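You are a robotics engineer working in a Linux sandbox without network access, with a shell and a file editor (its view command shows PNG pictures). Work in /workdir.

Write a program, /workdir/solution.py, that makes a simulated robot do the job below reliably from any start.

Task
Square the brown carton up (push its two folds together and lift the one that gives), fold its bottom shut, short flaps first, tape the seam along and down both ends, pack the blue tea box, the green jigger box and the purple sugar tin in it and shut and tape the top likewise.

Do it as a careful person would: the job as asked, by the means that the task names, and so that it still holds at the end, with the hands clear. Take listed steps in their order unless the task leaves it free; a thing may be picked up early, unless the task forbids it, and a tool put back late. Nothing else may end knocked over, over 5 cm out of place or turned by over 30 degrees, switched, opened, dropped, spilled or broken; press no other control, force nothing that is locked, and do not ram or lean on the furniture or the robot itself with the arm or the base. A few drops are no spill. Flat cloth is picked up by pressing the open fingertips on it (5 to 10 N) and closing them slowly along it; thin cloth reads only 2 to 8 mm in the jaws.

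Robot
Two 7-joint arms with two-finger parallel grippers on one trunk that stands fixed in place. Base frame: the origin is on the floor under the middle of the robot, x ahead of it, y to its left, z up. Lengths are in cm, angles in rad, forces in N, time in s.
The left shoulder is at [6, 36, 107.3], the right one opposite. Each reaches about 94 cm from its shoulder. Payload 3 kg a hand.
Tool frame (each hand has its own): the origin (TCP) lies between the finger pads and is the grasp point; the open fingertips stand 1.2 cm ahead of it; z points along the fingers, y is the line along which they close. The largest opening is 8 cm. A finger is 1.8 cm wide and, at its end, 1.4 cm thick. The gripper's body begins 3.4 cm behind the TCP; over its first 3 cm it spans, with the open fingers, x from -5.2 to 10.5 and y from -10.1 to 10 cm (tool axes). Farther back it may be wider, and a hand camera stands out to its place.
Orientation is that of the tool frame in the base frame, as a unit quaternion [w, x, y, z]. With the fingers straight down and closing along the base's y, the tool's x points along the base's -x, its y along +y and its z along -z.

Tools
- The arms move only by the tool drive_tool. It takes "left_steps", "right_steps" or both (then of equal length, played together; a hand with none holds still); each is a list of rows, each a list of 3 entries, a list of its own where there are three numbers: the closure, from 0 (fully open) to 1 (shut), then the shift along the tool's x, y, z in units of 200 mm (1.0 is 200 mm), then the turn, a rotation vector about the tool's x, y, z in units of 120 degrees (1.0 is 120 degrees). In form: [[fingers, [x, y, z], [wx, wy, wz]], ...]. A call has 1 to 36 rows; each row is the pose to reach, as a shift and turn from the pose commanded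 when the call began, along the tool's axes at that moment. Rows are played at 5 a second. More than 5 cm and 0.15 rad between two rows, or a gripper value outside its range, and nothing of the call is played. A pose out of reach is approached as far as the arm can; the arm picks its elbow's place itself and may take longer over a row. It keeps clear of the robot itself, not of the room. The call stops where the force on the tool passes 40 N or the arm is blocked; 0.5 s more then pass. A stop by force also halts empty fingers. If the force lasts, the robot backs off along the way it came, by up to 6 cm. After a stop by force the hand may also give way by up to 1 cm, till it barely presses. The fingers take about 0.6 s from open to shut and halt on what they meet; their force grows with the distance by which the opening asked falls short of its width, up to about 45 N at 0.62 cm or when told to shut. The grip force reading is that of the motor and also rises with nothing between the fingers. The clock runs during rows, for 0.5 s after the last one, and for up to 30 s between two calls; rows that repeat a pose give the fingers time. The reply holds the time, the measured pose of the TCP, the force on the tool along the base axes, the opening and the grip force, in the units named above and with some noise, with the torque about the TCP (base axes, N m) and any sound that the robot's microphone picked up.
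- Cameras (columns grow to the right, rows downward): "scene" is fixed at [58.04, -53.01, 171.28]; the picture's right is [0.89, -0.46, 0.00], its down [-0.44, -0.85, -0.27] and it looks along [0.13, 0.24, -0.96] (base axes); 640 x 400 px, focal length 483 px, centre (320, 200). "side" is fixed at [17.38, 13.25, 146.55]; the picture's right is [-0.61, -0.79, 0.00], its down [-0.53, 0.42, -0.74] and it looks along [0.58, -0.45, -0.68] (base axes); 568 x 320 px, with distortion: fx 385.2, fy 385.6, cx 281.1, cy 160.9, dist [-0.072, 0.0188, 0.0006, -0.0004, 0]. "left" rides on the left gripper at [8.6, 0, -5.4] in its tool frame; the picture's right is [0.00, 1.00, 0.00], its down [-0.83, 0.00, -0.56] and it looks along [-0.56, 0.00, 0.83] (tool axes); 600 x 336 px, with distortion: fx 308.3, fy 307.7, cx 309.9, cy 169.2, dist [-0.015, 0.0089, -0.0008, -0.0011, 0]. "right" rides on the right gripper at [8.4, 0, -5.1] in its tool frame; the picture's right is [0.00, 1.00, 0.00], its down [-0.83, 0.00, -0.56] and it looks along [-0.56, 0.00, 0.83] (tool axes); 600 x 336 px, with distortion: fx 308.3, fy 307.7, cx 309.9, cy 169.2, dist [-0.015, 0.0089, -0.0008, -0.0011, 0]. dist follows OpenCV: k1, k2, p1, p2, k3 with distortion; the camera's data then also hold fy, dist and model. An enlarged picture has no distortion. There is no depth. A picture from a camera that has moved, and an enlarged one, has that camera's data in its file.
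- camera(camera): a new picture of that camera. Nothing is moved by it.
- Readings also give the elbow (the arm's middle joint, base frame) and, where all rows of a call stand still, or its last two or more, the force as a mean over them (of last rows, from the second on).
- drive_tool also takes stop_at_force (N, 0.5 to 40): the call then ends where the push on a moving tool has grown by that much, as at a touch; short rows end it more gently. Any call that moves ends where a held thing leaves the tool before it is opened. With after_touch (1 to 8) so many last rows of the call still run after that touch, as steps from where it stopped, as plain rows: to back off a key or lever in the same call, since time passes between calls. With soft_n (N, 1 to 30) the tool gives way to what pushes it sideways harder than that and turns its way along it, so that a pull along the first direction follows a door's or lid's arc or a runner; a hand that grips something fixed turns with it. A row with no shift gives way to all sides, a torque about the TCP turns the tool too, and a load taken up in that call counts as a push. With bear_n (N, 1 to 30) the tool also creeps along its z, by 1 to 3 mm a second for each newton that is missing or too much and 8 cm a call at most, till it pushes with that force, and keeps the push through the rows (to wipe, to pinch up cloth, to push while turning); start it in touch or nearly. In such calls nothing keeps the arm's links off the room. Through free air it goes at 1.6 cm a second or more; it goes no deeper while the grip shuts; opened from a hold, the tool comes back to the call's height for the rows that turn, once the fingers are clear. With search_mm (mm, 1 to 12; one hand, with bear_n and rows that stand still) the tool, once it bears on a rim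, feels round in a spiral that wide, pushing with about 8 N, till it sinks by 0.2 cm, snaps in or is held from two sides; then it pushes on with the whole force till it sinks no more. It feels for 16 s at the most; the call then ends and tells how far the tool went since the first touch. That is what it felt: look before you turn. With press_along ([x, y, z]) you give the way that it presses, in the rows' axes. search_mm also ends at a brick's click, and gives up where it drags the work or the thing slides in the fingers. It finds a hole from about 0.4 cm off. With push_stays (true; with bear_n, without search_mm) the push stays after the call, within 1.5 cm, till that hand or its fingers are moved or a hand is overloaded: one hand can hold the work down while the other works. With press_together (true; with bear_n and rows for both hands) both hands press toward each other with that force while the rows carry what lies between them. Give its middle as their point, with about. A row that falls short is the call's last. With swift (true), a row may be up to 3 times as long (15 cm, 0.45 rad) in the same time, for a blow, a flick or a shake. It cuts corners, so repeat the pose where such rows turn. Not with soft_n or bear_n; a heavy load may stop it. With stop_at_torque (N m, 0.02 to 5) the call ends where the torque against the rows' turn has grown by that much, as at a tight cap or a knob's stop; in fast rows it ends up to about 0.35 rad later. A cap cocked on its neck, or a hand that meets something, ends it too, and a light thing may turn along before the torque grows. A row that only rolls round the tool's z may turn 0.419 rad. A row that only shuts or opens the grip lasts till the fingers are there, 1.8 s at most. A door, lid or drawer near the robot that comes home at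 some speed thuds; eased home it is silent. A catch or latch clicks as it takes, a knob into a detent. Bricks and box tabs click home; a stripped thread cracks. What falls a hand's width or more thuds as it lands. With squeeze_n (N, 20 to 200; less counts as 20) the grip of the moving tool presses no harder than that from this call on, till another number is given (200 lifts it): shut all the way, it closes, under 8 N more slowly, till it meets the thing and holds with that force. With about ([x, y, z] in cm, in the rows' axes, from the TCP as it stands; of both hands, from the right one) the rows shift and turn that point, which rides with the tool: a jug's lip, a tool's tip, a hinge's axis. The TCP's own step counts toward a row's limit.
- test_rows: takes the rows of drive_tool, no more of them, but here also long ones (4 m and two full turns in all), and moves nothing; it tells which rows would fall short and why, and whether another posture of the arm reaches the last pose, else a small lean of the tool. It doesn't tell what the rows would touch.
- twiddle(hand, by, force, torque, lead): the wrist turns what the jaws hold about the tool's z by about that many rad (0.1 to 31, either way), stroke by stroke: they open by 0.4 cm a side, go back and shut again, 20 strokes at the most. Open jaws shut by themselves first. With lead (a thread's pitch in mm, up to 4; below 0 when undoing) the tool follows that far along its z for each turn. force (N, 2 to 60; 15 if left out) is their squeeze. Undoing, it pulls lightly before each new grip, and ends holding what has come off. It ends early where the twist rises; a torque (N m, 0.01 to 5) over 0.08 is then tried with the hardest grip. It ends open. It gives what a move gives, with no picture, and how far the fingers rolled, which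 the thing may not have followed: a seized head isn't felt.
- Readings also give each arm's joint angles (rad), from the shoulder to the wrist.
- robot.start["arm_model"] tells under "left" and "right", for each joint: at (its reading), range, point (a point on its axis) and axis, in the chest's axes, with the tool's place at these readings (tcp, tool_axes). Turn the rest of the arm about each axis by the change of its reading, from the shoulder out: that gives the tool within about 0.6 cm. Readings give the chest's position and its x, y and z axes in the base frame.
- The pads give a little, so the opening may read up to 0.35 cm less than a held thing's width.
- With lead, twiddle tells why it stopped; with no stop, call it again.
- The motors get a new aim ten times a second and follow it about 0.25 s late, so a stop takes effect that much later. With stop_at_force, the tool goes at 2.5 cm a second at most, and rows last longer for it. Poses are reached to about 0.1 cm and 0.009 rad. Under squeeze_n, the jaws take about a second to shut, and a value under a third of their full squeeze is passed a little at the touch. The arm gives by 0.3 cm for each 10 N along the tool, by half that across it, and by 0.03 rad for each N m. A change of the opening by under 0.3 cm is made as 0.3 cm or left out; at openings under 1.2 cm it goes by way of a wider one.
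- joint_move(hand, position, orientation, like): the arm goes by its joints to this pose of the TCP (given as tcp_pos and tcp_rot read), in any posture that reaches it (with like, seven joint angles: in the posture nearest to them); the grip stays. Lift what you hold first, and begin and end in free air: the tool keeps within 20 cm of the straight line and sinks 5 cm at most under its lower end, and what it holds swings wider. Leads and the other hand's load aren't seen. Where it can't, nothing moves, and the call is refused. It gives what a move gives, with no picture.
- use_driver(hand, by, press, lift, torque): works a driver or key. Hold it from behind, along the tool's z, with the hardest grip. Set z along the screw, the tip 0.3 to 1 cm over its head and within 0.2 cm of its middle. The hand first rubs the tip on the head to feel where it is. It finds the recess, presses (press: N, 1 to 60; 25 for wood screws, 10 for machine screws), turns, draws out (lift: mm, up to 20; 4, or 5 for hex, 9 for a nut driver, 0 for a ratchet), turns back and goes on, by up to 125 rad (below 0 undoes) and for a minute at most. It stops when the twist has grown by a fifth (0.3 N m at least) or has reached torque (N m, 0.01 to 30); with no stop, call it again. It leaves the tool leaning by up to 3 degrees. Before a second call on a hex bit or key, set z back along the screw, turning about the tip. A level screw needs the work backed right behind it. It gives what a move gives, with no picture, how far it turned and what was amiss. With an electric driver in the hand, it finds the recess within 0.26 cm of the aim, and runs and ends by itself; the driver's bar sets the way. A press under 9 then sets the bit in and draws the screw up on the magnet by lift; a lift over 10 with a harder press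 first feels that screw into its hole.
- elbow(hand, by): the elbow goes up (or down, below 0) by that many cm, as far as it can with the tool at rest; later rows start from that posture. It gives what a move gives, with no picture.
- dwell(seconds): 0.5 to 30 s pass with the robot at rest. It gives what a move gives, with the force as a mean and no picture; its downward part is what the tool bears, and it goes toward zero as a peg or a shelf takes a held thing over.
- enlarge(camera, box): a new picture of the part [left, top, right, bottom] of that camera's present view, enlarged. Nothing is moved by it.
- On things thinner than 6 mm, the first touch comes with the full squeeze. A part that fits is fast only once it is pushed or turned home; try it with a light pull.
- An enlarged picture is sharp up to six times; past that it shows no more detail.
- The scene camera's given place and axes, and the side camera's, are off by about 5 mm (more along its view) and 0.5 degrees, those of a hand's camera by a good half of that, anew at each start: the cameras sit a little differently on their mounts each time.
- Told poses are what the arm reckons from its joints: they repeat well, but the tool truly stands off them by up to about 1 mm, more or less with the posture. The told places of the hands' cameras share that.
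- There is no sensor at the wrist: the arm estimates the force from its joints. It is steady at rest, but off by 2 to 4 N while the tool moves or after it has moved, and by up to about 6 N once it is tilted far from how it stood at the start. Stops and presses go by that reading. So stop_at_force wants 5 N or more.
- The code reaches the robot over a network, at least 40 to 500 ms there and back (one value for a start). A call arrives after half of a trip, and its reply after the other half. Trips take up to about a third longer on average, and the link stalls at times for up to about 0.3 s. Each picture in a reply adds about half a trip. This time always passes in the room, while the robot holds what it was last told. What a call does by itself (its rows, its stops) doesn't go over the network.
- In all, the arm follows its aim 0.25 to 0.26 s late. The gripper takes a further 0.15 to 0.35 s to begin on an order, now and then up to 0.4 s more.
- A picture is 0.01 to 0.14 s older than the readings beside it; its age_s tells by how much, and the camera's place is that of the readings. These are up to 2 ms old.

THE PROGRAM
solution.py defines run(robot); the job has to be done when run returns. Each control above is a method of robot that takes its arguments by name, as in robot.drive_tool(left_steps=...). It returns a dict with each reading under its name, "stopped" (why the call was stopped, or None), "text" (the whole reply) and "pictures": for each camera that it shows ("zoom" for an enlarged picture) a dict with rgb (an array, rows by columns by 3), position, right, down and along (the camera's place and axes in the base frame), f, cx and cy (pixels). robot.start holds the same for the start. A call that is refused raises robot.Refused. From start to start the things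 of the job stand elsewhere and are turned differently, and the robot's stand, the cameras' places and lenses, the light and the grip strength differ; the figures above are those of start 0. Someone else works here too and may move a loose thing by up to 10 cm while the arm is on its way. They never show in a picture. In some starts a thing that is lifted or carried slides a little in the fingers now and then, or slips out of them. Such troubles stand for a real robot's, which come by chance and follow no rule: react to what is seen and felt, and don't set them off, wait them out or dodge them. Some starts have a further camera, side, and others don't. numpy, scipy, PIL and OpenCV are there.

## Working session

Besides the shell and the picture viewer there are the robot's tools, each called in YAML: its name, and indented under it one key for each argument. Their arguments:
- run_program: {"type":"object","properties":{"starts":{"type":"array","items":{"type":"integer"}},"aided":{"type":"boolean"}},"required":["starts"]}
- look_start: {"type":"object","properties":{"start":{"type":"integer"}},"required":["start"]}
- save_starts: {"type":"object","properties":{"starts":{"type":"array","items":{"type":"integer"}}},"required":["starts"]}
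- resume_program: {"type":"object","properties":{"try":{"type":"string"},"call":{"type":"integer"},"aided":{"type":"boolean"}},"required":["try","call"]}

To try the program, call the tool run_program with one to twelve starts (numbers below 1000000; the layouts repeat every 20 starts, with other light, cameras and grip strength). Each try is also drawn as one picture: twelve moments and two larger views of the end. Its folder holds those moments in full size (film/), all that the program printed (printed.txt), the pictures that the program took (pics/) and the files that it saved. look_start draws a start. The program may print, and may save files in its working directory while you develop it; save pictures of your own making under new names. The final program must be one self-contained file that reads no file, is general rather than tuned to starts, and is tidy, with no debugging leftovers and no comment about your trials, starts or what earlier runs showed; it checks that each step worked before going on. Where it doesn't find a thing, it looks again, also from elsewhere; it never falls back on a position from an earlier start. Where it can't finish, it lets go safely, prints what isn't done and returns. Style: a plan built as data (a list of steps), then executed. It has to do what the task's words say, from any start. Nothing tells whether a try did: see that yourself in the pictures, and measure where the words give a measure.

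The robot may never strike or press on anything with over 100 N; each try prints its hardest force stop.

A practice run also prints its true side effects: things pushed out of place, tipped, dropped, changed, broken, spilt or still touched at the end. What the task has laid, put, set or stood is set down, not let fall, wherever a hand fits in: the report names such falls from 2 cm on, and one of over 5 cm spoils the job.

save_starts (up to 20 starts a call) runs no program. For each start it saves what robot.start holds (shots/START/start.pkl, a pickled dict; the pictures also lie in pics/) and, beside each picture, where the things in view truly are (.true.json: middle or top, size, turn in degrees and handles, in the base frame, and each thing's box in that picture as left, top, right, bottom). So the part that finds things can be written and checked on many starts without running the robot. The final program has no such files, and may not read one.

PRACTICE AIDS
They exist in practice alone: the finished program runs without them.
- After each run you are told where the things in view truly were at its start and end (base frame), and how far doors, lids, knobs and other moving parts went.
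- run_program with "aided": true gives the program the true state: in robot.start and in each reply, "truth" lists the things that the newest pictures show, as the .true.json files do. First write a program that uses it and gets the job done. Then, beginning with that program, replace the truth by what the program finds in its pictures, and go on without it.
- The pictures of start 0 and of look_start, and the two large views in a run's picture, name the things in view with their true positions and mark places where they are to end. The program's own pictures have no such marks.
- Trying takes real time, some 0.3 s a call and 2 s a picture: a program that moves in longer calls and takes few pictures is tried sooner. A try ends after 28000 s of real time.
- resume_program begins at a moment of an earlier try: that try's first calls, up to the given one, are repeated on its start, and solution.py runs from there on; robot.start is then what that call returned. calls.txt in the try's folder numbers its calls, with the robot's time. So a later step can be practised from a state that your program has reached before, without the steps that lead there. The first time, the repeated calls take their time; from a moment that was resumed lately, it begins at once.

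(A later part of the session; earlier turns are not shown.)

```bash
cd /workdir && sed -n 1,490p prog/d_job.py
```

```text
# ---------------------------------------------------------------- poses of the hands

def clasp(side, middle, across, half, gap, roll):
    """One of two hands whose fingertips press opposite walls, rolled about the line between them."""
    slope = 13 * cosd(roll)
    out = half + gap + TIP * cosd(slope) + TIP_HALF * abs(sind(slope))
    return (middle + side * across * out + rot(across, -roll) @ Z * TIP * sind(slope),
            facing(side, across, slope, 1, roll))


class Flaps:
    """A pair of opposite flaps, one for each hand. Their angle is 0 when upright and 90 when shut."""

    def __init__(self, carton, top, pair):
        self.span, depth = FLAPS[pair]
        self.middle = carton.at(z=top - depth)
        self.across = carton.ex if pair == 'short' else -carton.ey

    def axes(self, side, angle):
        """The hinge, the way along the flap and the normal of its outer face."""
        out = side * self.across
        return self.middle + out * self.span, Z * cosd(angle) - out * sind(angle), Z * sind(angle) + out * cosd(angle)

    def on_face(self, side, angle, radius, slope, gap=0.0, camera=-1, face=1):
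        """Fingertips on the outer face (or the inner one, -1), this far from the hinge."""
        hinge, along, normal = self.axes(side, angle)
        R = facing(side, self.across, slope, camera)
        corner = vec(TIP_HALF * np.clip(-6 * face * (R[:, 0] @ normal), -1, 1), 0, TIP)
        return hinge + along * radius + face * normal * (BOARD / 2 + gap) - R @ corner, R

    def under_finger(self, side, angle, radius, gap=0.0):
        """One fingertip of an open hand on the outer face. The hand is in line with the seam and leans outward,
        so that it fits between the other two flaps."""
        hinge, along, normal = self.axes(side, angle)
        aside = np.cross(Z, self.across)
        lean = rot(aside, side * 20)
        corner = -side * self.across * (4 + TIP_THICK * np.interp(angle, (60, 80), (1, 0))) - Z * TIP
        return hinge + along * radius + normal * (BOARD / 2 + gap) - lean @ corner, lean @ frame(-Z, -aside)

    def on_edge(self, side, angle, slope, gap=0.0):
        """The sides of the fingers against the flap's end, the fingertips 2 cm below it."""
        hinge, along, normal = self.axes(side, angle)
        R = facing(side, self.across, slope, -1)
        return hinge + along * FLAP_LENGTH + normal * BOARD / 2 + R @ vec(TIP_HALF, 0, 2 - TIP) + side * self.across * gap, R


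def by_butt(gun, turn=0, pitch=0, lift=0.0, tilt=0):
    """A hand on the end of the tape gun's handle, which is raised about the nose by the pitch.
    The hand is turned against the gun, and tilts toward its nose."""
    place, length = gun.place, GUN_NOSE[0] - GUN_BUTT[0]
    p = gun.at(GUN_BUTT) + place.ex * length * (1 - cosd(pitch)) + Z * (length * sind(pitch) + lift + 0.3)
    return p, rot(place.ey, -tilt) @ upright(place.yaw + turn)


def clearance(points, blocks):
    """How far the points keep from things (place, size) that stand on the table."""
    gaps = [np.inf]
    for place, size in blocks:
        d = points - place.at(z=size[2] / 2)
        beyond = np.abs(np.column_stack([d @ place.ex, d @ place.ey, d[:, 2]])) - np.array(size) / 2
        gaps.append((np.linalg.norm(np.maximum(beyond, 0), axis=1) + np.minimum(beyond.max(axis=1), 0)).min())
    return min(gaps)


class Grasp:
    """A way of holding one of the things. Turn is the hand's yaw against the thing's, back its offset from the middle."""

    BODY = np.array([(x, y, -3.4) for x in (-3.2, 0, 3.2) for y in np.linspace(-10, 10, 11)]
                    + [(x, y, -3.4) for x in (-5.2, 6.7, 10.5) for y in (-2.1, 0, 2.1)])

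    def __init__(self, name, hand, turn, pitch=0, roll=0, back=0.0, depth=2.2, skew=0, slack=2.4):
        self.name, self.hand, self.turn, self.skew = name, hand, turn, skew
        self.pitch, self.roll, self.back, self.depth = pitch, roll, back, depth
        self.opening = min(8.0, SIZES[name][1] + slack + 0.12 * abs(skew) + 0.1 * abs(roll))
        self.closure = 1 - self.opening / 8

    def pose(self, place, held=False):
        """The hand's pose; once held, the thing has lined up with the pads."""
        yaw = place.yaw + self.turn
        p = place.at(z=SIZES[self.name][2] - self.depth + TIP * cosd(self.pitch) + 0.02 * abs(self.roll)) - heading(yaw) * self.back
        if held:
            return p, upright(yaw, self.pitch)
        return p - heading(yaw + 90) * 0.047 * self.roll, upright(yaw + self.skew, self.pitch, self.roll)

    def clear(self, place, blocks, held=False):
        """Whether the open hand keeps off the table and the other things."""
        p, R = self.pose(place, held)
        fingers = np.array([(x, side * (self.opening / 2 + out), z) for x in (-TIP_HALF, TIP_HALF) for side in (-1, 1)
                            for out, z in ((0, TIP), (TIP_THICK, TIP), (2.0, -1.0), (2.6, -3.4))])
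        body = p + self.BODY @ R.T
        points = np.vstack([body, p + fingers @ R.T])
        return (points[:, 2].min() > TABLE + 0.3 and clearance(points, blocks) > 0.4
                and (held or clearance(body, [(place, SIZES[self.name])]) > 0.3))


def moving_grasps(name):
    """Ways to take a thing wherever it stands, the plainest first."""
    round_thing = name == TIN
    ways = itertools.product(HANDS, range(0, 360, 20 if round_thing else 180), (0,) if round_thing else (0, -11, 11, -22, 22),
                             (0, -10, 10, -20, 20, -30, 30, 40, 48), (0, -9, 9, -17, 17), (0, 1) if round_thing else (0, -2, 2, 3))
    ways = [way for way in ways if not (round_thing and way[5] and way[3] < 30)]

    def awkwardness(way):
        hand, _, skew, pitch, roll, back = way
        return 45 * (hand == 'right') + 2 * abs(skew) + abs(pitch) + 2.5 * abs(roll) + 8 * abs(back)
    return (Grasp(name, hand, turn, pitch, roll, back, skew=skew)
            for hand, turn, skew, pitch, roll, back in sorted(ways, key=awkwardness))


def touches(name):
    """Ways to put the fingertips on top of a thing."""
    return (Grasp(name, hand, turn, pitch, back=back, depth=0, slack=-3.2)
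            for pitch, back in ((0, 0), (12, 0), (24, 0), (24, 0.8), (32, 0.8)) for hand in HANDS for turn in range(0, 360, 15))


def packing_grasps(name):
    """The hand stops at the rim. What goes to the carton's floor is held by its top, and with one end low."""
    if name == TIN:
        ways = [(turn, 0, 0, 0, 0.8) for turn in range(180, 540, 20)]
    elif name == BLUE:
        ways = [(turn, 24, roll, 2.7, 1.4) for roll in (0, -6, 6) for turn in (0, 180)]
    else:
        ways = [(turn, pitch, roll) for pitch in (0, 8, -8, 15, -15) for roll in (0, -6, 6) for turn in (0, 180)]
    return (Grasp(name, 'left', *way, slack=slack) for slack in (2.4, 1.4) for way in ways)


# ---------------------------------------------------------------- the job

class Bench:
    """Where the work is done: as near to the robot as the table's edge allows."""

    def __init__(self, edge):
        self.edge, x = edge, max(66.5, edge + 9)
        y = np.interp(x, (66.5, 72), (-9, -2))
        self.flat = Place(x, y - 4, -85)          # the flat carton's lower long wall, ex toward the fold that gives
        self.taping = Place(x, min(y, -6), -20)   # the standing carton, ex along its seam
        self.packing = Place(max(66.5, edge + 5), -9, -20)
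        self.aside = Place(x, 4, -20)             # out of the way of the right arm
        first = max(60, edge + 3.2)
        self.shelf = [Place(x, y, yaw) for y in (25, 22)
                      for xs in (np.linspace(first, min(first + 20, 83.7), 3), np.arange(first, 86, 0.5))
                      for yaw in (90, 270) for x in xs]
        self.relay = [Place(x + dx, y, yaw) for y in (0, 4, -4, 8, -8, 12) for dx in (0, -3, 3, 6) for yaw in range(0, 360, 45)]


UPRIGHT, SQUARE, SHUT = (0, 0), (88, 88), (90, 90)


class Job:
    """The steps of the job. Each begins and ends with the hands off the work, and raises Trouble if it fails."""

    def __init__(self, robot):
        self.rig = Rig(robot)
        self.sight = Sight(self.rig)
        self.failures = (Trouble, robot.Refused)
        self.bench = self.carton = self.gun = self.gun_home = self.held = None
        self.form, self.items, self.strips = FLAT, {}, collections.Counter()
        self.gun_tilt = self.gun_seat = self.gun_slid = self.gun_sunk = 0

    @property
    def top(self):
        return self.form.top

    @property
    def headroom(self):
        """A height at which a hand, and a box in it, pass over the carton and the things."""
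        return 14 if self.form == FLAT else self.top + 11

    # ---- looking

    def survey(self):
        sight = self.sight
        self.rig.rest()
        sight.edge = sight.search('table\'s edge', sight.table_edge)
        self.bench = Bench(sight.edge)
        self.items = {name: sight.item(sight.pictures, name) or sight.search(name, sight.item, name) for name in SIZES}
        self.carton = sight.flat(sight.pictures) or sight.search('flat carton', sight.flat)

    def close_in(self, approach, place, cm, degrees, what, finder, *arguments):
        """Brings the hands up to a thing and looks again from there, since it may have been moved meanwhile.
        Where the hands hide it, it has to be seen twice in the same place from elsewhere."""
        confirmed = False
        for _ in range(6):
            approach(place)
            seen = finder(self.sight.look(), *arguments, place)
            if seen.near(place, cm, degrees) if seen else confirmed:
                return seen or place
            found = seen or self.sight.search(what, finder, *arguments, place)
            place, confirmed = found, found.near(place, cm, degrees)
        raise Trouble('the %s does not stay where it is seen' % what)

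    def close_in_on_carton(self, approach, cm=1.2, degrees=5):
        def to(place):
            self.carton = place
            approach()
        self.carton = self.close_in(to, self.carton, cm, degrees, 'carton', self.sight.carton, self.form)

    def confirm(self, complaint, form, place=None):
        """Checks that the carton has come to this form and place."""
        place = place or self.carton
        if not self.looks_like(form, place):
            self.rig.rest()
            need(self.looks_like(form, place), complaint)
        self.form, self.carton = form, place
        self.carton = self.sight.carton(self.sight.pictures, form, place) or self.sight.search('carton', self.sight.carton, form, place)

    def looks_like(self, form, place):
        """Whether the pictures speak no more for the carton's old form, or for any one flap's old angle."""
        sight, old = self.sight, self.form
        place = sight.carton(sight.look(), form, place) or place
        if isinstance(old, Standing) and old.top == form.top and old != form:
            others = [form.with_flap(pair, k, angle).shape(place) for pair in FLAPS
                      for k, angle in enumerate(getattr(old, pair)) if angle != getattr(form, pair)[k]]
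        else:
            others = [old.shape(sight.carton(sight.pictures, old, self.carton) or self.carton)] * (old != form)
        return all(sight.prefers(sight.pictures, place, form.shape(place), other) > -0.4 for other in others)

    # ---- the three things

    def blocks(self, but):
        """All that stands on the table, but one thing."""
        if self.form == FLAT:
            carton = [(self.carton.shifted(SHORT_PANEL / 2), (32, 23.4, 1.2))]
        else:
            carton = [(self.carton, (31.5, 13, 11.5)), (self.carton, (19, 27, 11.5))]
        return carton + [(place, SIZES[name]) for name, place in self.items.items() if name != but]

    def choose(self, grasps, place, held=False):
        """The first of the grasps that is clear of other things and within reach, also from above."""
        rig = self.rig
        for grasp in grasps:
            arm, pose = rig.arm[grasp.hand], grasp.pose(place, held)
            if (arm.spare(*pose) > 0.5 and grasp.clear(place, self.blocks(grasp.name), held)
                    and all(arm.posture(*rig.above(grasp.hand, *pose, height)) is not None for height in (0, self.headroom))):
                return grasp
        return None

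    def hover(self, hand, p, R, closure, height, over):
        """Brings a hand above a pose, by a way that clears whatever is lower than `over`."""
        rig = self.rig
        now, turned = rig.aim[hand]
        if np.linalg.norm((p - now)[:2]) > 3 or np.linalg.norm(rotvec_of(turned.T @ R)) > 0.3:
            rig.rise([hand], over)
            rig.travel({hand: rig.above(hand, p, R, over)}, closure)
        rig.go(hand, p + Z * height, R, closure)

    def reach_for(self, name, grasps):
        """Brings a hand over a thing, ready for the first of the grasps that will do, and gives that grasp."""
        chosen = []

        def approach(place):
            self.items[name] = place
            grasp = self.choose(itertools.chain(chosen, grasps(name)), place)
            need(grasp, 'no hand can get at the %s' % name)
            chosen[:] = [grasp]
            self.rig.rest([h for h in HANDS if h != grasp.hand])
            self.hover(grasp.hand, *grasp.pose(place), grasp.closure, 5.5, self.headroom)
        self.items[name] = self.close_in(approach, self.items[name], 1.0, 8, name, self.sight.item, name)
        return chosen[0]

    def take(self, name, grasps):
        rig, grasp = self.rig, self.reach_for(name, grasps)
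        p, R = grasp.pose(self.items[name])
        with rig.retracing():
            rig.go(grasp.hand, p + Z * 4, R)
            rig.descend(grasp.hand, p, name)
        rig.jaws(grasp.hand, 1, squeeze_n=20)
        self.held = grasp
        self.check_hold()
        rig.shift(grasp.hand, Z * 3)
        self.check_hold()
        return grasp

    def room(self, name, place):
        """How far a thing would keep from all else, there."""
        length, width, _ = SIZES[name]
        outline = [place.at(x * length, y * width, 1) for x in np.linspace(-0.5, 0.5, 5) for y in (-0.5, 0, 0.5)]
        return clearance(np.array(outline), self.blocks(name))

    def slide(self, name):
        """Slides a thing that no hand can grasp to a freer and nearer place."""
        rig, touch = self.rig, self.reach_for(name, touches)
        place = self.items[name]
        p, R = touch.pose(place)

        def merit(way):
            *passing, last = (Place(*(place.c + way * share)[:2], place.yaw) for share in (0.3, 0.6, 1))
            possible = (all(self.room(name, spot) > 0 for spot in passing) and rig.arm[touch.hand].spare(p + way, R) > 0.5
                        and last.c[0] > self.bench.edge + 3 and last.c[1] < 30)
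            return possible, min(self.room(name, last), 3.5) - 0.1 * last.c[0]
        way = max((heading(yaw) * 6 for yaw in range(0, 360, 15)), key=merit)
        need(merit(way)[0], 'the %s is hemmed in' % name)
        rig.drag(touch.hand, p, 7, way)
        rig.rise([touch.hand], 12)
        self.items[name] = self.sight.search(name, self.sight.item, name, Place(*(place.c + way)[:2], place.yaw))

    def move_item(self, name):
        if self.choose(moving_grasps(name), self.items[name]):
            self.take(name, moving_grasps)
            self.set_down()
        else:
            self.slide(name)

    def check_hold(self):
        grasp = self.held
        if not 3.3 < self.rig.width(grasp.hand) < 6.8:
            self.held = None
            self.rig.jaws(grasp.hand, 0)
            raise Trouble('the %s is not in the fingers' % grasp.name)

    def set_down(self):
        """Sets the held thing on a free spot, or else back where it was."""
        rig, grasp = self.rig, self.held
        spot = self.free_spot(grasp)
        place = spot or self.items[grasp.name]
        p, R = grasp.pose(place, held=spot is not None)
        self.hover(grasp.hand, p, R, None, 2.2, self.headroom)
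        self.check_hold()
        rig.go(grasp.hand, p - Z * 0.5, step=0.25, stop_at_force=7)
        rig.jaws(grasp.hand, grasp.closure)
        self.held, self.items[grasp.name] = None, place
        rig.rise([grasp.hand], 12)

    def free_spot(self, grasp):
        """Where the held thing can be set down: on the left for good, or by the right hand for the left one."""
        name = grasp.name
        for spots, room in [(self.bench.shelf, 3.5), (self.bench.shelf, 2.8)] * (grasp.hand == 'left') + [(self.bench.relay, 3.5)]:
            for spot in (spot.shifted(turn=-grasp.turn) for spot in spots):
                if self.room(name, spot) > room and self.choose([grasp], spot, held=True) and self.choose(packing_grasps(name), spot):
                    return spot
        return None

    def aside(self, name):
        place = self.items[name]
        return place.c[1] > 20 and self.choose(packing_grasps(name), place) is not None

    def see_items(self):
        sight = self.sight
        self.rig.rest()
        sight.look()
        self.items = {name: sight.item(sight.pictures, name, place) or sight.search(name, sight.item, name, place)
                      for name, place in self.items.items()}

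    def make_room(self):
        """Sets the three things aside, in a row on the left; what only the right hand reaches is handed on."""
        for _ in range(10):
            if all(map(self.aside, self.items)):
                self.see_items()
            waiting = [name for name in self.items if not self.aside(name)]
            if not waiting:
                return
            ways = [self.choose(moving_grasps(name), self.items[name]) for name in waiting]
            ways = sorted(filter(None, ways), key=lambda g: (g.hand, -self.items[g.name].c[1]))
            self.move_item(ways[0].name if ways else waiting[0])
        raise Trouble('the things are still in the way')

    # ---- the flat carton

    def drag(self):
        """Slides the flat carton toward its place under the fingertips: one hand fetches it, two turn it."""
        rig, goal = self.rig, self.bench.flat.shifted(SHORT_PANEL / 2)
        far = self.carton.shifted(SHORT_PANEL / 2).distance(goal) > 4
        hands, spread = (('right',), 0) if far else (HANDS, 9)
        turn = 0 if far else np.clip(wrap(goal.yaw - self.carton.yaw), -50, 50)

        def pose(hand, share, height):
            out = SIDE[hand] * heading(-90 + turn * (share - 0.5))
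            p = self.carton.shifted(SHORT_PANEL / 2).toward(goal, share).at(z=TIP + height) + out * spread
            return rig.within_reach(hand, p, upright(bearing(out), 0 if far else -12))

        def approach():
            rig.rest([h for h in HANDS if h not in hands])
            rig.rise(hands, 14)
            rig.travel({h: pose(h, 0, 12) for h in hands}, 0.5)
            rig.play({h: [pose(h, 0, 4)] for h in hands})
        self.close_in_on_carton(approach, 2, 8)
        rig.play({h: [pose(h, 0, 1.9)] for h in hands}, step=1.0)
        free = rig.forces()
        rig.play({h: [pose(h, 0, 0.65)] for h in hands}, step=0.25)
        sunk = rig.bear(hands, -Z, free, 9)
        rig.play({h: [pose(h, k, 0.65 - sunk[h]) for k in np.linspace(0, 1, 16)] for h in hands}, step=1.5)
        rig.rise(hands, 20)
        expected = Place(*goal.c[:2], self.carton.yaw + turn).shifted(-SHORT_PANEL / 2)
        self.carton = self.sight.search('flat carton', self.sight.flat, expected)

    def lay_out(self):
        for _ in range(9):
            if self.carton.near(self.bench.flat, 2.5, 7):
                return
            self.drag()
        raise Trouble('the flat carton does not follow the fingers')

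    def fold_pose(self, side, opened, press=0.0, lift=0.0, lean=None, roll=None):
        """A hand at one fold of the carton, whose walls are opened by this angle while it rolls on its lower edge."""
        if roll is None:
            level = bearing((LONG_PANEL + SHORT_PANEL * cosd(opened), SHORT_PANEL * sind(opened)))
            roll = level * np.interp(opened, (12, 50), (0, 1)) + np.interp(opened, (100, 148), (0, 15))
        if side < 0:
            x, z = LONG_PANEL * (0.5 - cosd(roll)), LONG_PANEL * sind(roll)
            lean = np.interp(opened, (30, 110, 148), (0, 28, 39)) if lean is None else lean
        else:
            x, z = LONG_PANEL / 2 + SHORT_PANEL * cosd(opened - roll), SHORT_PANEL * sind(opened - roll)
            lean = np.interp(opened, (30, 110), (0, 10))
        R = rot(self.carton.ey, side * lean) @ frame(-Z, side * self.carton.ex)
        below = np.interp(opened, (15, 50), (0.27 if side < 0 else 0.65, 0.8))
        touch = vec(-TIP_HALF - BOARD * min(1, opened / 50), 0, TIP - below)
        return self.carton.at(x - side * press, 0, BOARD + z + lift) - R @ touch, R

    def squeeze(self, free):
        return np.mean([self.rig.push(h, -SIDE[h] * self.carton.ex, free) for h in HANDS])

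    def square_up(self):
        """Pushes the two folds together, lifts the one that gives and folds the walls on till they stay square.
        It gives only while the other fold is drawn down, so the left fingertips begin a little above the table."""
        rig = self.rig

        def squeezing(side, press, lift=0.0):
            return self.fold_pose(side, 2, press, lift + 0.2 * (side < 0))

        def approach():
            self.lay_out()
            rig.rise(HANDS, 14)
            rig.travel({h: squeezing(SIDE[h], -1.3, 13) for h in HANDS}, 0.35)
            rig.both(squeezing, [(-1.3, 4)])
        approach()
        self.close_in_on_carton(approach)
        with rig.retracing():
            rig.both(squeezing, [(-1.3, 2), (-1.3, 1.5)], step=1.0)
            rig.anchor()
            free = rig.forces()
            rig.both(squeezing, [-1.3], step=0.25)
            need(all(rig.push(h, -Z, free) < 8 for h in HANDS), 'a hand came down on the carton')
            press = 1.0
            for _ in range(4):
                rig.both(squeezing, [press], step=0.25)
                lack = 33 - self.squeeze(free)
                if abs(lack) < 1.5:
                    break
                press += min(0.6, 0.038 * lack)
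            need(lack < 10, 'the folds are not between the fingers')
            rig.both(self.fold_pose, [(a, np.interp(a, (8, 15, 30), (press, 0.9, 0.3))) for a in (*range(3, 13), *range(14, 31, 2))])
            for angles in np.array_split((*range(33, 133, 3), 134, 136), 9):
                need(self.squeeze(free) < 20, 'the folds do not give')
                rig.both(self.fold_pose, [(a, np.interp(a, (30, 45), (0.3, 0))) for a in angles])
        rig.wait(12)
        rig.both(self.fold_pose, (132, 128, 124, 120))
        rig.both(self.fold_pose, [(120 - 24 * k, 0, 0, np.interp(k, (0, 0.5, 1), (31, 40, 35)), 47.7 - 41.7 * k)
                                  for k in np.linspace(0.1, 1, 10)])
        rig.play({h: [(rig.aim[h][0] + SIDE[h] * self.carton.ex * (3 - SIDE[h]),)] for h in HANDS}, step=0.4)
        rig.play({h: [(rig.aim[h][0] * (1, 1, 0) + SIDE[h] * self.carton.ex * 3 + Z * (TABLE + 25),)] for h in HANDS})
        self.confirm('the carton has not opened', TUBE)

    # ---- the squared carton

    def grip_walls(self, pose, across):
        """Closes both hands, standing 1 cm off, on the walls."""
        rig = self.rig
        free = rig.forces()
        rig.both(pose, [-0.45], step=0.25)
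        need(np.mean([rig.push(h, -SIDE[h] * across, free) for h in HANDS]) > 3, 'the carton is not between the hands')

    def stand_up(self):
        """Lifts the tube between the fingertips and stands it with the bottom flaps up."""
        rig, goal = self.rig, Place(*self.bench.taping.c[:2], self.bench.flat.yaw)

        def pose(side, gap, turned=0, height=HALF_WIDTH):
            place = self.carton.toward(goal, turned / 90)
            middle = place.at(z=height) + rot(place.ex, -turned) @ (1.2 * Z - 1.5 * place.ey)
            return clasp(side, middle, place.ex, HALF_LENGTH, gap, turned - 25)

        def approach():
            rig.rise(HANDS, 25)
            rig.travel({h: (self.carton.at(SIDE[h] * 19, 0, 25), facing(SIDE[h], self.carton.ex, 55, 1)) for h in HANDS}, 0.35)
            rig.both(pose, [(4, 0, 12), (3.5, 0, HALF_WIDTH)])
        self.close_in_on_carton(approach)
        with rig.retracing():
            rig.both(pose, [1.2], step=1.0)
            self.grip_walls(pose, self.carton.ex)
            rig.both(pose, [(-0.45, a, min(15, 10 + a / 6)) for a in range(0, 91, 6)] + [(-0.45, 90, 12.3)], step=2)
        rig.both(pose, [(-0.45, 90, 11.7), (1, 90, 11.7)], step=0.25)
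        rig.both(pose, [(5, 90, 13)])
        rig.play({h: [(goal.at(SIDE[h] * 19, 0, 27), facing(SIDE[h], goal.ex, 40, 1))] for h in HANDS})
        self.confirm('the carton does not stand', Standing(BOTTOM_UP, UPRIGHT, UPRIGHT), goal)

    def flaps(self, pair):
        """The flaps as the hands work on them: those of the top a little off their middles, within easier reach."""
        nearer = (0, 0) if self.top != TOP_UP else (0, -3) if pair == 'short' else (-3.5, 0)
        return Flaps(self.carton.shifted(*nearer), self.top, pair)
```

```bash
cd /workdir && sed -n 490,1050p prog/d_job.py; cat prog/e_run.py
```

```text
        return Flaps(self.carton.shifted(*nearer), self.top, pair)

    def fold_short_flaps(self, pose, sure, deepest):
        """Folds them far past square and holds them there, so that they spring back to about level.
        Beyond the sure angle a flap may meet what is packed, so each hand goes on only while it finds room."""
        rig, angles = self.rig, dict.fromkeys(HANDS, sure)
        free = rig.forces()
        with rig.retracing():
            rig.both(pose, np.linspace(0, sure, 30))
            for _ in range((deepest - sure) // 4):
                angles = {h: a + 4 * (np.linalg.norm(rig.force(h) - free[h]) < 12) for h, a in angles.items()}
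                rig.play({h: [pose(SIDE[h], a)] for h, a in angles.items()})
        rig.wait(15)
        rig.both(pose, range(sure, 30, -10))
        self.draw_back()
        self.confirm('a short flap has not stayed down', self.form._replace(short=SQUARE))

    def fold_bottom_short_flaps(self):
        def pose(side, angle, gap=0):
            radius = np.interp(angle, (0, 45, 90, 120, 159), (4.5, 3.8, 2.5, 2.7, 4.1))
            return self.flaps('short').under_finger(side, angle, radius, gap)
        self.come_down(lambda side: pose(side, 0, 2), 0)
        self.fold_short_flaps(pose, 141, 153)

    def turn_carton(self):
        """Turns the carton on the table by one of its long flaps, so that the tape gun can follow its seam."""
        rig, goal = self.rig, self.bench.taping

        def pose(share, lift):
            place = self.carton.toward(goal, share)
            return place.at(0, -FLAPS['long'][0], self.top + 4.9 + lift), upright(place.yaw)

        def approach():
            rig.rest(['left'])
            rig.rise(['right'], self.top + 13)
            rig.travel({'right': pose(0, 8)}, 0.5)
            rig.go('right', *pose(0, 4.5))
        self.close_in_on_carton(approach)
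        with rig.retracing():
            rig.go('right', *pose(0, 3.5))
            rig.descend('right', pose(0, 0)[0], 'flap')
            rig.jaws('right', 1, 5, squeeze_n=20)
            need(0.1 < rig.width('right') < 0.8, 'the flap is not in the fingers')
            rig.play({'right': [pose(k, 0.1) for k in np.linspace(0, 1, 14)]})
        rig.jaws('right', 0.5, 4)
        rig.go('right', *pose(1, 8))
        self.carton = self.sight.search('carton', self.sight.carton, self.form, goal)
        need(self.carton.near(goal, 2.5, 7), 'the carton has not turned along')

    def come_down(self, pose, closure):
        """Brings both hands over the carton's flaps and then down to their first poses."""
        rig = self.rig

        def approach():
            rig.rise(HANDS, self.top + 11)
            rig.travel({h: rig.above(h, *pose(SIDE[h]), self.top + 11) for h in HANDS}, closure)
        self.close_in_on_carton(approach)
        free = rig.forces()
        with rig.retracing():
            rig.play({h: [rig.above(h, *pose(SIDE[h]), self.top + 9.5), pose(SIDE[h])] for h in HANDS}, step=2.5)
            need(all(rig.push(h, -Z, free) < 12 for h in HANDS), 'a hand came down on a flap')

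    def draw_back(self):
        """Takes both hands up over the flaps and apart."""
        rig = self.rig
        rig.rise(HANDS, self.top + 11)
        rig.play({h: [(rig.aim[h][0] - SIDE[h] * 9 * Y,)] for h in HANDS})

    def fold_top_short_flaps(self):
        """Pushes them up by their ends, since a push from below would lift the carton, and then folds them in."""
        def at_end(side, angle, gap=0):
            return self.flaps('short').on_edge(side, angle, np.interp(angle, (-50, -10), (88, 75)), gap)

        def on_face(side, angle):
            return self.flaps('short').on_face(side, angle, np.interp(angle, (0, 45, 90, 130, 159), (4.6, 4, 3, 2.8, 3.2)), 72)
        self.come_down(lambda side: at_end(side, -70, 1.5), 0.7)
        self.rig.both(at_end, range(-70, -9, 5))
        self.fold_short_flaps(on_face, 124, 156)

    def on_long_flap(self, side, angle, gap=0):
        radius, slope = np.interp(angle, (0, 45, 90), (5.3, 4.5, 3.1)), np.interp(angle, (0, 60), (72, 50))
        return self.flaps('long').on_face(side, angle, radius, slope, gap)

    def press_long_flaps(self, hands):
        rig, free = self.rig, self.rig.forces()
        for first in (0, 35, 70):
            rig.both(self.on_long_flap, range(first, min(first + 31, 96), 5), hands)
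            need(all(np.linalg.norm(rig.force(h) - free[h]) < 25 for h in hands), 'a long flap is jammed')

    def leave_long_flaps(self, resting):
        self.rig.wait(10)
        self.rig.both(self.on_long_flap, range(90, 20, -10))
        self.draw_back()
        self.confirm('a long flap has not stayed folded', self.form._replace(long=(resting, resting)))

    def fold_bottom_long_flaps(self):
        self.come_down(lambda side: self.on_long_flap(side, 0, 2), 0.1)
        with self.rig.retracing():
            self.press_long_flaps(HANDS)
        self.leave_long_flaps(53)

    def fold_top_long_flaps(self):
        """The near short flap stands too high over the tin, so the left hand holds it down till the first long flap
        lies over it. While one hand folds, the other one bears on the carton, which would slide away."""
        rig = self.rig

        def on_near_end(lift):
            return Flaps(self.carton.shifted(-6.8), self.top, 'long').on_face(-1, 90, 2.0, 70, lift - 0.4)

        def at_end(side, angle=-92, gap=3):
            return self.flaps('long').on_edge(side, angle, np.interp(angle, (-50, -20), (52, 75)), gap)

        def fold(hand):
            rig.both(at_end, [(angle, 0) for angle in range(-92, -9, 4)], [hand])
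            self.press_long_flaps([hand])
        self.come_down(lambda side: at_end(side) if side > 0 else on_near_end(4), 0.55)
        free = rig.forces()
        with rig.retracing():
            rig.go('left', *on_near_end(-0.3), step=0.4)
            rig.bear(['left'], -Z, free, 15)
            fold('right')
            rig.bear(['right'], -Z, free, 14)
            rig.play({'left': [on_near_end(6), rig.above('left', *at_end(-1), self.top + 7), at_end(-1)]}, step=2.5)
            fold('left')
        self.leave_long_flaps(39)

    def carry(self, goal, form, roll, along=0.0):
        """Lifts the carton between the fingertips, rolls it by this angle on the way, and sets it down."""
        rig = self.rig
        first, last = (5.85 if top == TOP_UP else 11.0 for top in (self.top, form.top))

        def pose(side, gap, share=0, height=first, rolled=None):
            place = self.carton.toward(goal, share)
            return clasp(side, place.at(along, 0, height), -place.ey, HALF_WIDTH, gap, roll * (share - 1) if rolled is None else rolled)

        def over(place, hand, height, slope):
            return place.at(along, -SIDE[hand] * 16, height), facing(SIDE[hand], -place.ey, slope, 1)

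        def approach():
            rig.rise(HANDS, self.top + 13)
            rig.travel({h: over(self.carton, h, self.top + 13, 60) for h in HANDS}, 0.35)
            rig.both(pose, [(8, 0, self.top + 7 - a / 45, -a) for a in range(0, roll + 1, 30)] + [4])
        self.close_in_on_carton(approach)
        with rig.retracing():
            rig.both(pose, [1.2], step=1.0)
            self.grip_walls(pose, -self.carton.ey)
            rig.both(pose, [(-0.45, k, 15.5 if roll else last + 0.4) for k in np.linspace(0, 1, 25)] + [(-0.45, 1, last + 0.65)], step=2)
        rig.both(pose, [(-0.45, 1, last), (1, 1, last)], step=0.25)
        rig.both(pose, [(5, 1, last + 2.2)])
        rig.play({h: [over(goal, h, form.top + 13, 50)] for h in HANDS})
        self.confirm('the carton does not stand as it should', form, goal)

    def turn_over(self):
        self.carry(self.bench.packing, Standing(TOP_UP, UPRIGHT, UPRIGHT), 180)

    def move_carton(self, purpose):
        goal = getattr(self.bench, purpose)
        self.carton = self.sight.search('carton', self.sight.carton, self.form, self.carton)
        if not self.carton.near(goal, 2.5, 6):
            self.carry(goal, self.form, 0, -4)

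    def splay_flaps(self, pair, bend):
        """Bends two top flaps outward till they stay out, so that a hand can come down to the rim."""
        rig = self.rig

        def pose(side, angle, gap=0):
            slope = np.interp(angle, (0, 90), (84, 88) if pair == 'short' and side > 0 else (72 - 4 * gap, 85))
            radius = np.interp(angle, (0, 60, 90, 140), (5, 4.4, 3.5, 3))
            return self.flaps(pair).on_face(side, -angle, radius, slope, gap, face=-1)
        gap, closure = (1.8, 0.7) if pair == 'short' else (1.3, 0.5)
        self.come_down(lambda side: pose(side, 0, gap), closure)
        with rig.retracing():
            rig.both(pose, range(0, bend + 1, 5))
        rig.wait(10)
        rig.both(pose, range(bend - 10, 25, -10))
        self.draw_back()
        self.confirm('a %s flap has not stayed out' % pair, self.form._replace(**{pair: (-0.58 * bend,) * 2}))

    def packed(self, name):
        return self.sight.inside(self.sight.look(), name, self.carton) > 5.5

    def pack(self, name, along):
        """Sets a thing into the carton, this far along the seam from its middle."""
        rig = self.rig
        rig.rest(['right'])
        if not self.packed(name):
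            self.items[name] = self.sight.search(name, self.sight.item, name, self.items[name])
            for _ in range(3):
                if not self.choose(packing_grasps(name), self.items[name]):
                    self.move_item(name)
            self.lower_in(self.take(name, packing_grasps), along)
            need(self.packed(name), 'the %s is not in the carton' % name)
        del self.items[name]

    def lower_in(self, grasp, along):
        """Where the thing comes down on something, it is tried a little to either side."""
        rig = self.rig

        def pose(height, nudge=0.0):
            yaw = self.carton.yaw + (180 if grasp.name == TIN else 90)
            return self.carton.at(along + nudge, 0, self.top + height) - heading(yaw) * 0.6 * grasp.back, upright(yaw)

        def approach():
            rig.rise(['left'], self.top + 11)
            rig.travel({'left': pose(11)})
            self.check_hold()

        def goes_in(nudge):
            rig.rise(['left'], self.top + 6)
            rig.go('left', *pose(6, nudge))
            rig.go('left', *pose(-3.65, nudge), step=0.5, stop_at_force=10)
            return rig.pose('left')[0][2] < TABLE + self.top - 1
        self.close_in_on_carton(approach)
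        with rig.retracing():
            need(any(map(goes_in, (0, 0.8, -0.8))), 'the %s does not go into the carton' % grasp.name)
        width = rig.width('left')
        rig.jaws('left', 1 - (width + 0.15) / 8, 5)
        rig.jaws('left', 1 - (width + 0.9) / 8)
        self.held = None
        rig.rise(['left'], self.top + 9)

    # ---- the tape

    def gun_pose(self, point, where, axes):
        """The right hand's pose that brings a point of the gun to this place, with the gun's axes so."""
        R = axes * (-1, 1, -1) @ rot(Y, self.gun_tilt)
        return where + axes @ (GUN_GRASP - X * self.gun_sunk - point) - R[:, 2] * self.gun_slid, R

    def gun_grasp(self, gun):
        """From above, leaning a little where the reach demands it, be it there or at the gun's own place."""
        self.gun_slid = self.gun_sunk = 0
        for self.gun_tilt in (0, -4, -8, -12):
            poses = [self.gun_pose(GUN_MIDDLE, g.middle, g.axes) for g in (gun, self.gun_home)]
            if all(self.rig.arm['right'].spare(*pose) > 1 for pose in poses):
                break
        return poses[0]

    def roller(self, x, z, lean, y=0):
        """The right hand's pose with the roller at x along the seam and z over the shut flaps, the handle leaning ahead."""
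        carton = self.carton
        axes = rot(carton.ey, -lean) @ np.column_stack([-Z, carton.ex, -carton.ey])
        return self.gun_pose(GUN_ROLLER, carton.at(x, y, self.top + z), axes)

    def gun_way(self, gun):
        """The way of the held gun from the table to upright. Its nose stays down till the handle is steep:
        lifted level, it would twist in the fingers."""
        start, end = gun.place.shifted(*GUN_NOSE[:2]), Place(max(69, self.bench.edge + 9), -53, -92)
        stations = [(start.toward(end, k), 68 * max(0, k - 0.25) / 0.75, 0.15) for k in np.linspace(0, 1, 21)]
        stations += [(end, 68, 4), (end.shifted(turn=-8), 80, 4), (Place(end.c[0], -42, -110), 90, 4)]
        return [self.gun_pose(GUN_NOSE, nose.at(z=height), rot(Z, nose.yaw) @ rot(Y, pitch)) for nose, pitch, height in stations]

    def holds_gun(self):
        return self.held is None and self.rig.closure['right'] == 1 and self.rig.width('right') > 1.5

    def check_gun(self):
        need(self.holds_gun(), 'the tape gun is not in the fingers')

    def close_in_on_gun(self, pose, closure):
        """Brings the right hand over the pose that goes with the gun's place, and gives that pose."""
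        side = self.gun.side

        def approach(gun):
            need(gun.side == side, 'the tape gun has turned over')
            self.hover('right', *pose(gun), closure, 6, 27)
        self.gun = self.close_in(approach, self.gun, 1.2, 7, 'tape gun', self.sight.gun)
        return pose(self.gun)

    def grip_handle(self, pose, squeeze):
        rig = self.rig
        p, R = self.close_in_on_gun(pose, 0.3)
        with rig.retracing():
            rig.go('right', p + Z * 4.5, R)
            rig.descend('right', p, 'tape gun')
            rig.jaws('right', 1, 6, squeeze_n=squeeze)
            need(abs(rig.width('right') - HANDLE_WIDTH) < 0.5, 'the handle is not between the fingers')

    def tumble(self, gun):
        """The way to tip a gun that stands on edge. It tumbles on, so it is sent toward the table's free middle,
        if possible onto its side plate."""
        off = gun.at(GUN_ROLL) - vec((self.bench.edge + 95) / 2, -53, 0)
        side = min((1, -1), key=lambda s: np.linalg.norm((off + s * 14 * gun.axes[:, 2]) * (1.3, 1, 0)) + 2 * s)
        return side * gun.axes[:, 2]

    def topple_gun(self):
        """Rolls the gun over under the fingertips, with the hand's camera at its low end."""
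        rig, over = self.rig, self.tumble(self.gun)

        def on_rim(gun):
            low, aside = gun.place.yaw + 180 * (gun.pitch > 0), gun.axes[:, 2] * np.sign(gun.axes[:, 2] @ over)
            p = gun.at(GUN_ROLL) + aside * 1.8 + heading(low) + Z * (5.1 + TIP)
            _, R = rig.within_reach('right', p + aside * 9, upright(rig.arm['right'].nearest_yaw(p, low)))
            return rig.within_reach('right', p, R)
        p, _ = self.close_in_on_gun(on_rim, 1)
        arc = ((1.6, 0.1), (3.5, -0.1), (5.5, -0.6), (7.5, -1.6), (9, 0))
        rig.drag('right', p, 7, *(over * along + Z * up for along, up in arc))

    def pull_gun(self):
        """Draws a gun that lies too far off, or too near the carton, toward a free spot under the fingertips.
        The farther it lies, the more the hand leans and the nearer to the roll's edge it presses.
        On edge it would only rock if drawn lengthwise, so then it is drawn over sideways."""
        rig, arm = self.rig, self.rig.arm['right']

        def on_roll(gun):
            top = vec(*gun.at(GUN_ROLL)[:2], gun.at(GUN_TAPE)[:, 2].max())
            out = unit((top - arm.shoulder) * (1, 1, 0))
            poses = [(top + Z * TIP - self.carton.ey * 3 * (not gun.on_edge), upright(self.carton.yaw - 90))]
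            for lean, inset in ((12, 2.5), (24, 2.5), (24, 4.2), (32, 4.2), (40, 4.2), (48, 4.4)):
                R = upright(bearing(out), lean)
                poses.append((top - out * inset * (not gun.on_edge) - R @ vec(-TIP_HALF, 0, TIP), R))
            poses = [pose for pose in poses if arm.spare(*pose) > 0.5]
            need(poses, 'the tape gun lies out of reach')
            return poses[0]
        p, _ = self.close_in_on_gun(on_roll, 0.7)
        way = (vec(70, -50, 0) - self.gun.at(GUN_GRASP)) * (1, 1, 0)
        way[0] = max(way[0], self.bench.edge + 5.5 - self.gun.at(np.array([GUN_ROLL, GUN_GRASP]))[:, 0].min())
        if self.gun.on_edge and abs(unit(way) @ self.gun.axes[:, 2]) < 0.6:
            way = self.tumble(self.gun) * 9
        rig.drag('right', p, 10, unit(way) * min(np.linalg.norm(way), 22))

    def swing_gun(self):
        """Lifts the gun by the end of its handle, where it swivels in a light grip, and lays it on its side plate."""
        rig, goal = self.rig, Gun(Place(max(72, self.bench.edge + 10), -56, -60))
        turn, flip = 180 * (cosd(self.gun.place.yaw - 200) < 0), self.gun.side == PLATE_UP
        self.grip_handle(lambda gun: rig.within_reach('right', *by_butt(gun, turn)), 20)
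        try:
            rig.play({'right': [rig.within_reach('right', *by_butt(self.gun, turn, pitch)) for pitch in range(5, 71, 5)]}, step=2)
            rig.shift('right', Z * 5)
            turn += 180 * flip
            rig.travel({'right': by_butt(goal, turn, 70, 5)})
            rig.go('right', *by_butt(goal, turn, 70, 5, 52 * flip))
            free = rig.forces()
            for pitches in np.array_split(np.arange(70, -1, -2), 6):
                rig.play({'right': [by_butt(goal, turn, a, 0, flip * np.interp(a, (15, 60), (0, 52))) for a in pitches]}, step=1.0)
                need(rig.push('right', -Z, free) < 20, 'the tape gun does not swivel')
        finally:
            rig.jaws('right', 0.3)

    def find_gun(self):
        """Looks for the gun, and sees to it that it lies on its side plate with the handle to hand."""
        rig, sight, arm = self.rig, self.sight, self.rig.arm['right']
        for _ in range(12):
            rig.rise(['right'], 30)
            rig.travel({'right': (sight.GUN_LOOKOUT, upright(180))}, 0.2)
            gun = self.gun = sight.search('tape gun', sight.gun, self.gun)
            self.gun_home = self.gun_home or gun
            handy = gun.side == PLATE_DOWN and -105 < wrap(gun.place.yaw) < 60
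            if handy:
                reach = arm.spare(*self.gun_grasp(gun))
            else:
                reach = min(arm.spare(*by_butt(gun)) + 3, arm.spare(*by_butt(gun, pitch=70, lift=5)))
            beyond = gun.at(GUN_ROLL) - self.carton.c
            crowded = clearance(gun.at(np.array([GUN_ROLL] if gun.on_edge else [GUN_ROLL, GUN_BUTT])), self.blocks(None)) < 8
            if beyond[0] > 14 and beyond[1] > -14 and not self.carton.near(self.bench.aside, 5, 20):
                self.move_carton('aside')
            elif crowded or gun.at(GUN_ROLL)[0] > 84 and not handy:
                self.pull_gun()
            elif gun.on_edge:
                self.topple_gun()
            elif reach < 0.5:
                self.pull_gun()
            elif not handy:
                self.swing_gun()
            else:
                return
        raise Trouble('the tape gun does not come to lie on its side plate')

    def take_gun(self):
        self.grip_handle(self.gun_grasp, 200)
        self.gun_seat = self.sight.handle_seat()
        self.rig.play({'right': self.gun_way(self.gun)}, step=2.5)
        self.check_gun()

    def check_seat(self):
        need(np.abs(self.sight.handle_seat() - self.gun_seat).max() < 1, 'the tape gun has slid in the fingers')

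    def lay_gun_down(self):
        """Allows for a slide in the fingers, as the camera and then the touch on the table tell it."""
        rig, (slid, sunk) = self.rig, self.sight.handle_seat() - self.gun_seat
        self.gun_slid, self.gun_sunk = slid if 0.3 < slid < 4 else 0, max(self.gun_sunk, sunk)
        *_, landing, steep, steeper, hanging = self.gun_way(self.gun_home)
        rig.play({'right': [rig.above('right', *hanging, rig.aim['right'][0][2] - TABLE), hanging, steeper, steep]}, step=2.5)
        if not rig.go('right', *landing, step=0.5, stop_at_force=10):
            self.gun_sunk += (rig.aim['right'][0] - landing[0])[2] + 0.3
        rig.play({'right': self.gun_way(self.gun_home)[-4::-1]}, step=2.0)
        rig.jaws('right', 0.3)
        rig.rest()

    def put_gun_back(self):
        """Sees that the gun lies in its place, and puts it there if it does not."""
        for _ in range(3):
            self.gun = self.sight.search('tape gun', self.sight.gun, self.gun_home)
            if self.gun.near(self.gun_home, 3.5, 20):
                return
            self.find_gun()
            self.take_gun()
            self.lay_gun_down()
        raise Trouble('the tape gun is not in its place')

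    def hold_down(self, x, y, R):
        """Presses the long flaps shut with the left hand, which also keeps the carton from sliding.
        The fingers close as they sink, so that each keeps to its spot on a flap."""
        rig = self.rig

        def pose(angle, gap=0.0):
            opening = 2 * (FLAPS['long'][0] - 5.0 * sind(angle))
            return self.carton.at(x, y, self.top + TIP + 5.0 * cosd(angle) + gap), R, max(0, 1 - opening / 8)
        rig.rise(['left'], self.top + 10)
        rig.travel({'left': pose(33, 4.5)[:2]}, 0)
        rig.go('left', *pose(33, 2.5))
        free = rig.forces()
        rig.play({'left': [pose(angle) for angle in range(33, 86, 4)]}, step=0.7)
        rig.go('left', *pose(90, -0.5), step=0.2)
        rig.bear(['left'], -Z, free, 16)

    def roll(self, stations, step=0.5):
        self.rig.play({'right': [self.roller(*station) for station in stations]}, step=step)
        self.check_gun()

    def press_along(self, way, steps, inward, free, force, give):
        """Rolls the gun along a face, and deeper wherever it presses too little for the tape to stick.
        A weak grip never comes up to the force, but presses hard enough as long as the gun keeps turning in it."""
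        rig = self.rig
        for _ in range(steps):
            lack = force - rig.push('right', inward, free)
            rig.shift('right', way / steps + inward * np.clip(lack * give, 0, 0.4), step=0.5)
            self.check_gun()

    def shut_long_flaps(self):
        """Holds them shut at the near end, and sees where the carton stands then."""
        rig = self.rig

        def near_end():
            return rot(self.carton.ey, -12) @ upright(self.carton.yaw + 180)

        def approach():
            rig.rise(['left'], self.top + 10)
            rig.travel({'left': (self.carton.at(-7, 0, self.top + 10), near_end())}, 0.2)
        for _ in range(3):
            self.close_in_on_carton(approach)
            self.hold_down(-7, 0, near_end())
            self.carton = self.sight.carton(self.sight.look(), self.form._replace(long=SHUT), self.carton) or self.carton
            if rig.pose('left')[0][2] < TABLE + self.top + TIP + 0.5:
                return
        raise Trouble('the long flaps do not shut')

    def tape_far_end(self):
        rig, inward = self.rig, -self.carton.ex
        self.check_seat()
        self.roll([(14.5, 4.5 - self.top, 5, -14), (14, -4.6, 5, -7), (13.5, -4.6, 5)], 3)
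        self.check_seat()
        rig.sounds.clear()
        free = rig.forces()
        self.roll([(10.3, -4.6, 5)])
        self.press_along(0 * Z, 2, inward, free, 8, 0.1)
        self.press_along(5 * Z, 6, inward, free, 8, 0.1)
        rig.shift('right', 2.4 * Z, step=0.5)
        self.roll([(8.3, 2.8, 5)])
        need(rig.heard('rip'), 'the tape did not take on the carton')

    def tape_along(self):
        """The touch tells how far the roller is from the hand. The left hand makes way once the tape holds the flaps."""
        rig, carton, free = self.rig, self.carton, self.rig.forces()
        self.roll([(8.3, 1.5, 5)], 0.25)
        rig.bear(['right'], -Z, free, 10, give=0.045, limit=1.7)
        self.gun_sunk += (rig.pose('right')[0] - self.roller(8.3, ROLLER_RADIUS, 5)[0])[2]
        self.press_along(-2.3 * carton.ex, 1, -Z, free, 10, 0.04)
        self.form = self.form._replace(long=SHUT)
        rig.shift('left', Z * 5)
        rig.shift('left', Z * 3 + carton.ey * 20)
        self.press_along(-14 * carton.ex, 7, -Z, free, 10, 0.04)
        self.roll([(-8, 1.0, 15), (-8, 1.0, 45)], 1)

    def tape_near_end(self):
        """The handle comes down to nearly level, so that it pushes along its length. Drawing away cuts the tape."""
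        rig, carton = self.rig, self.carton
        self.hold_down(-1.5, 5, rot(carton.ex, -25) @ upright(carton.yaw - 90))
        self.roll([(-8.3, 0.6, 45), (-10.3, 0.3, 50), (-12.7, 0.3, 65), (-12.7, -1.3, 82)])
        free = rig.forces()
        self.roll([(-11.2, -1.3, 82)], 0.25)
        rig.bear(['right'], carton.ex, free, 8, give=0.06, limit=2)
        self.press_along(-3.6 * Z, 5, carton.ex, free, 8, 0.06)
        self.roll([(-13, -4.9, 78), (-21, -4.9, 35)], 0.8)
        need(rig.heard('snap'), 'the tape is not cut')
        self.roll([(-18, -3, 20, -11), (-4, 6 - self.top, 5, -19)], 4)
        rig.shift('left', Z * 6)
        rig.shift('left', Z * 5 + carton.ey * 20)

    def taped(self):
        """Brings a hand's camera to each end of the carton, and checks the whole strip."""
        rig, sight = self.rig, self.sight
        carton = self.carton = sight.search('carton', sight.carton, self.form, self.carton)
        unshaded = sight.pictures
        views = {'left': (carton.at(-21, 3), upright(carton.yaw + 165, -20)),
                 'right': (carton.at(14.2, -6.2), upright(carton.yaw - 55, -8))}
        rig.rise(HANDS, self.top + 11)
        rig.travel({h: rig.above(h, *views[h], self.top + 11) for h in HANDS}, 0)
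        pictures = unshaded + sight.look()
        rig.rest()
        return sight.taped(pictures, carton, self.top)

    def tape_seam(self):
        if not self.holds_gun():
            if self.form.long == SHUT and self.taped():
                return
            self.find_gun()
            self.move_carton('taping')
            self.take_gun()
        self.shut_long_flaps()
        self.tape_far_end()
        self.tape_along()
        self.tape_near_end()
        self.strips[self.top] += 1
        self.lay_gun_down()
        if not self.taped():
            need(self.strips[self.top] > 1, 'the tape has a gap')
            print('Two strips were felt and heard to go on, though they do not show everywhere.')

    def clear_hands(self):
        self.rig.rest()

    def let_go(self):
        """Puts down what is held and takes the hands away."""
        rig = self.rig
        if self.held:
            self.set_down()
        if self.holds_gun():
            rig.rise(['left'], self.top + 10)
            rig.rest(['left'])
            rig.shift('right', Z * 2 + unit((rig.aim['right'][0] - self.carton.c) * (1, 1, 0)) * 2)
            rig.rise(['right'], self.top + 26)
            self.lay_gun_down()
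        try:
            rig.rest()
        except Trouble:
            rig.shift('left', Y * 12 + Z * 3)
            rig.rest()


PLAN = [
    ('find the carton and the things', Job.survey),
    ('set the things aside', Job.make_room),
    ('square the carton up', Job.square_up),
    ('stand the carton bottom up', Job.stand_up),
    ('fold the bottom\'s short flaps', Job.fold_bottom_short_flaps),
    ('turn the bottom\'s seam ahead', Job.turn_carton),
    ('fold the bottom\'s long flaps', Job.fold_bottom_long_flaps),
    ('tape the bottom', Job.tape_seam),
    ('put the tape gun back', Job.put_gun_back),
    ('bring the carton within easy reach', Job.move_carton, 'packing'),
    ('turn the carton over', Job.turn_over),
    ('bend the top\'s long flaps out', Job.splay_flaps, 'long', 135),
    ('bend the top\'s short flaps out', Job.splay_flaps, 'short', 110),
    ('pack the blue tea box', Job.pack, BLUE, 0.6),
    ('pack the green jigger box', Job.pack, GREEN, 0),
    ('pack the purple sugar tin', Job.pack, TIN, -5.75),
    ('fold the top\'s short flaps', Job.fold_top_short_flaps),
    ('fold the top\'s long flaps', Job.fold_top_long_flaps),
    ('tape the top', Job.tape_seam),
    ('put the tape gun back again', Job.put_gun_back),
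    ('clear the hands', Job.clear_hands),
]


def attempt(job, words, action, *arguments):
    """Tries a step a few times, letting go and standing back after each failure."""
    for _ in range(8):
        try:
            action(job, *arguments)
            return True
        except job.failures as trouble:
            print('%s: %s' % (words, trouble))
        try:
            job.let_go()
        except job.failures as trouble:
            print('letting go: %s' % trouble)
    return False


def run(robot):
    job = Job(robot)
    for number, step in enumerate(PLAN):
        if not attempt(job, *step):
            print('Not done: %s.' % '; '.join(words for words, *_ in PLAN[number:]))
            return
    print('The carton is packed and taped shut.')
```

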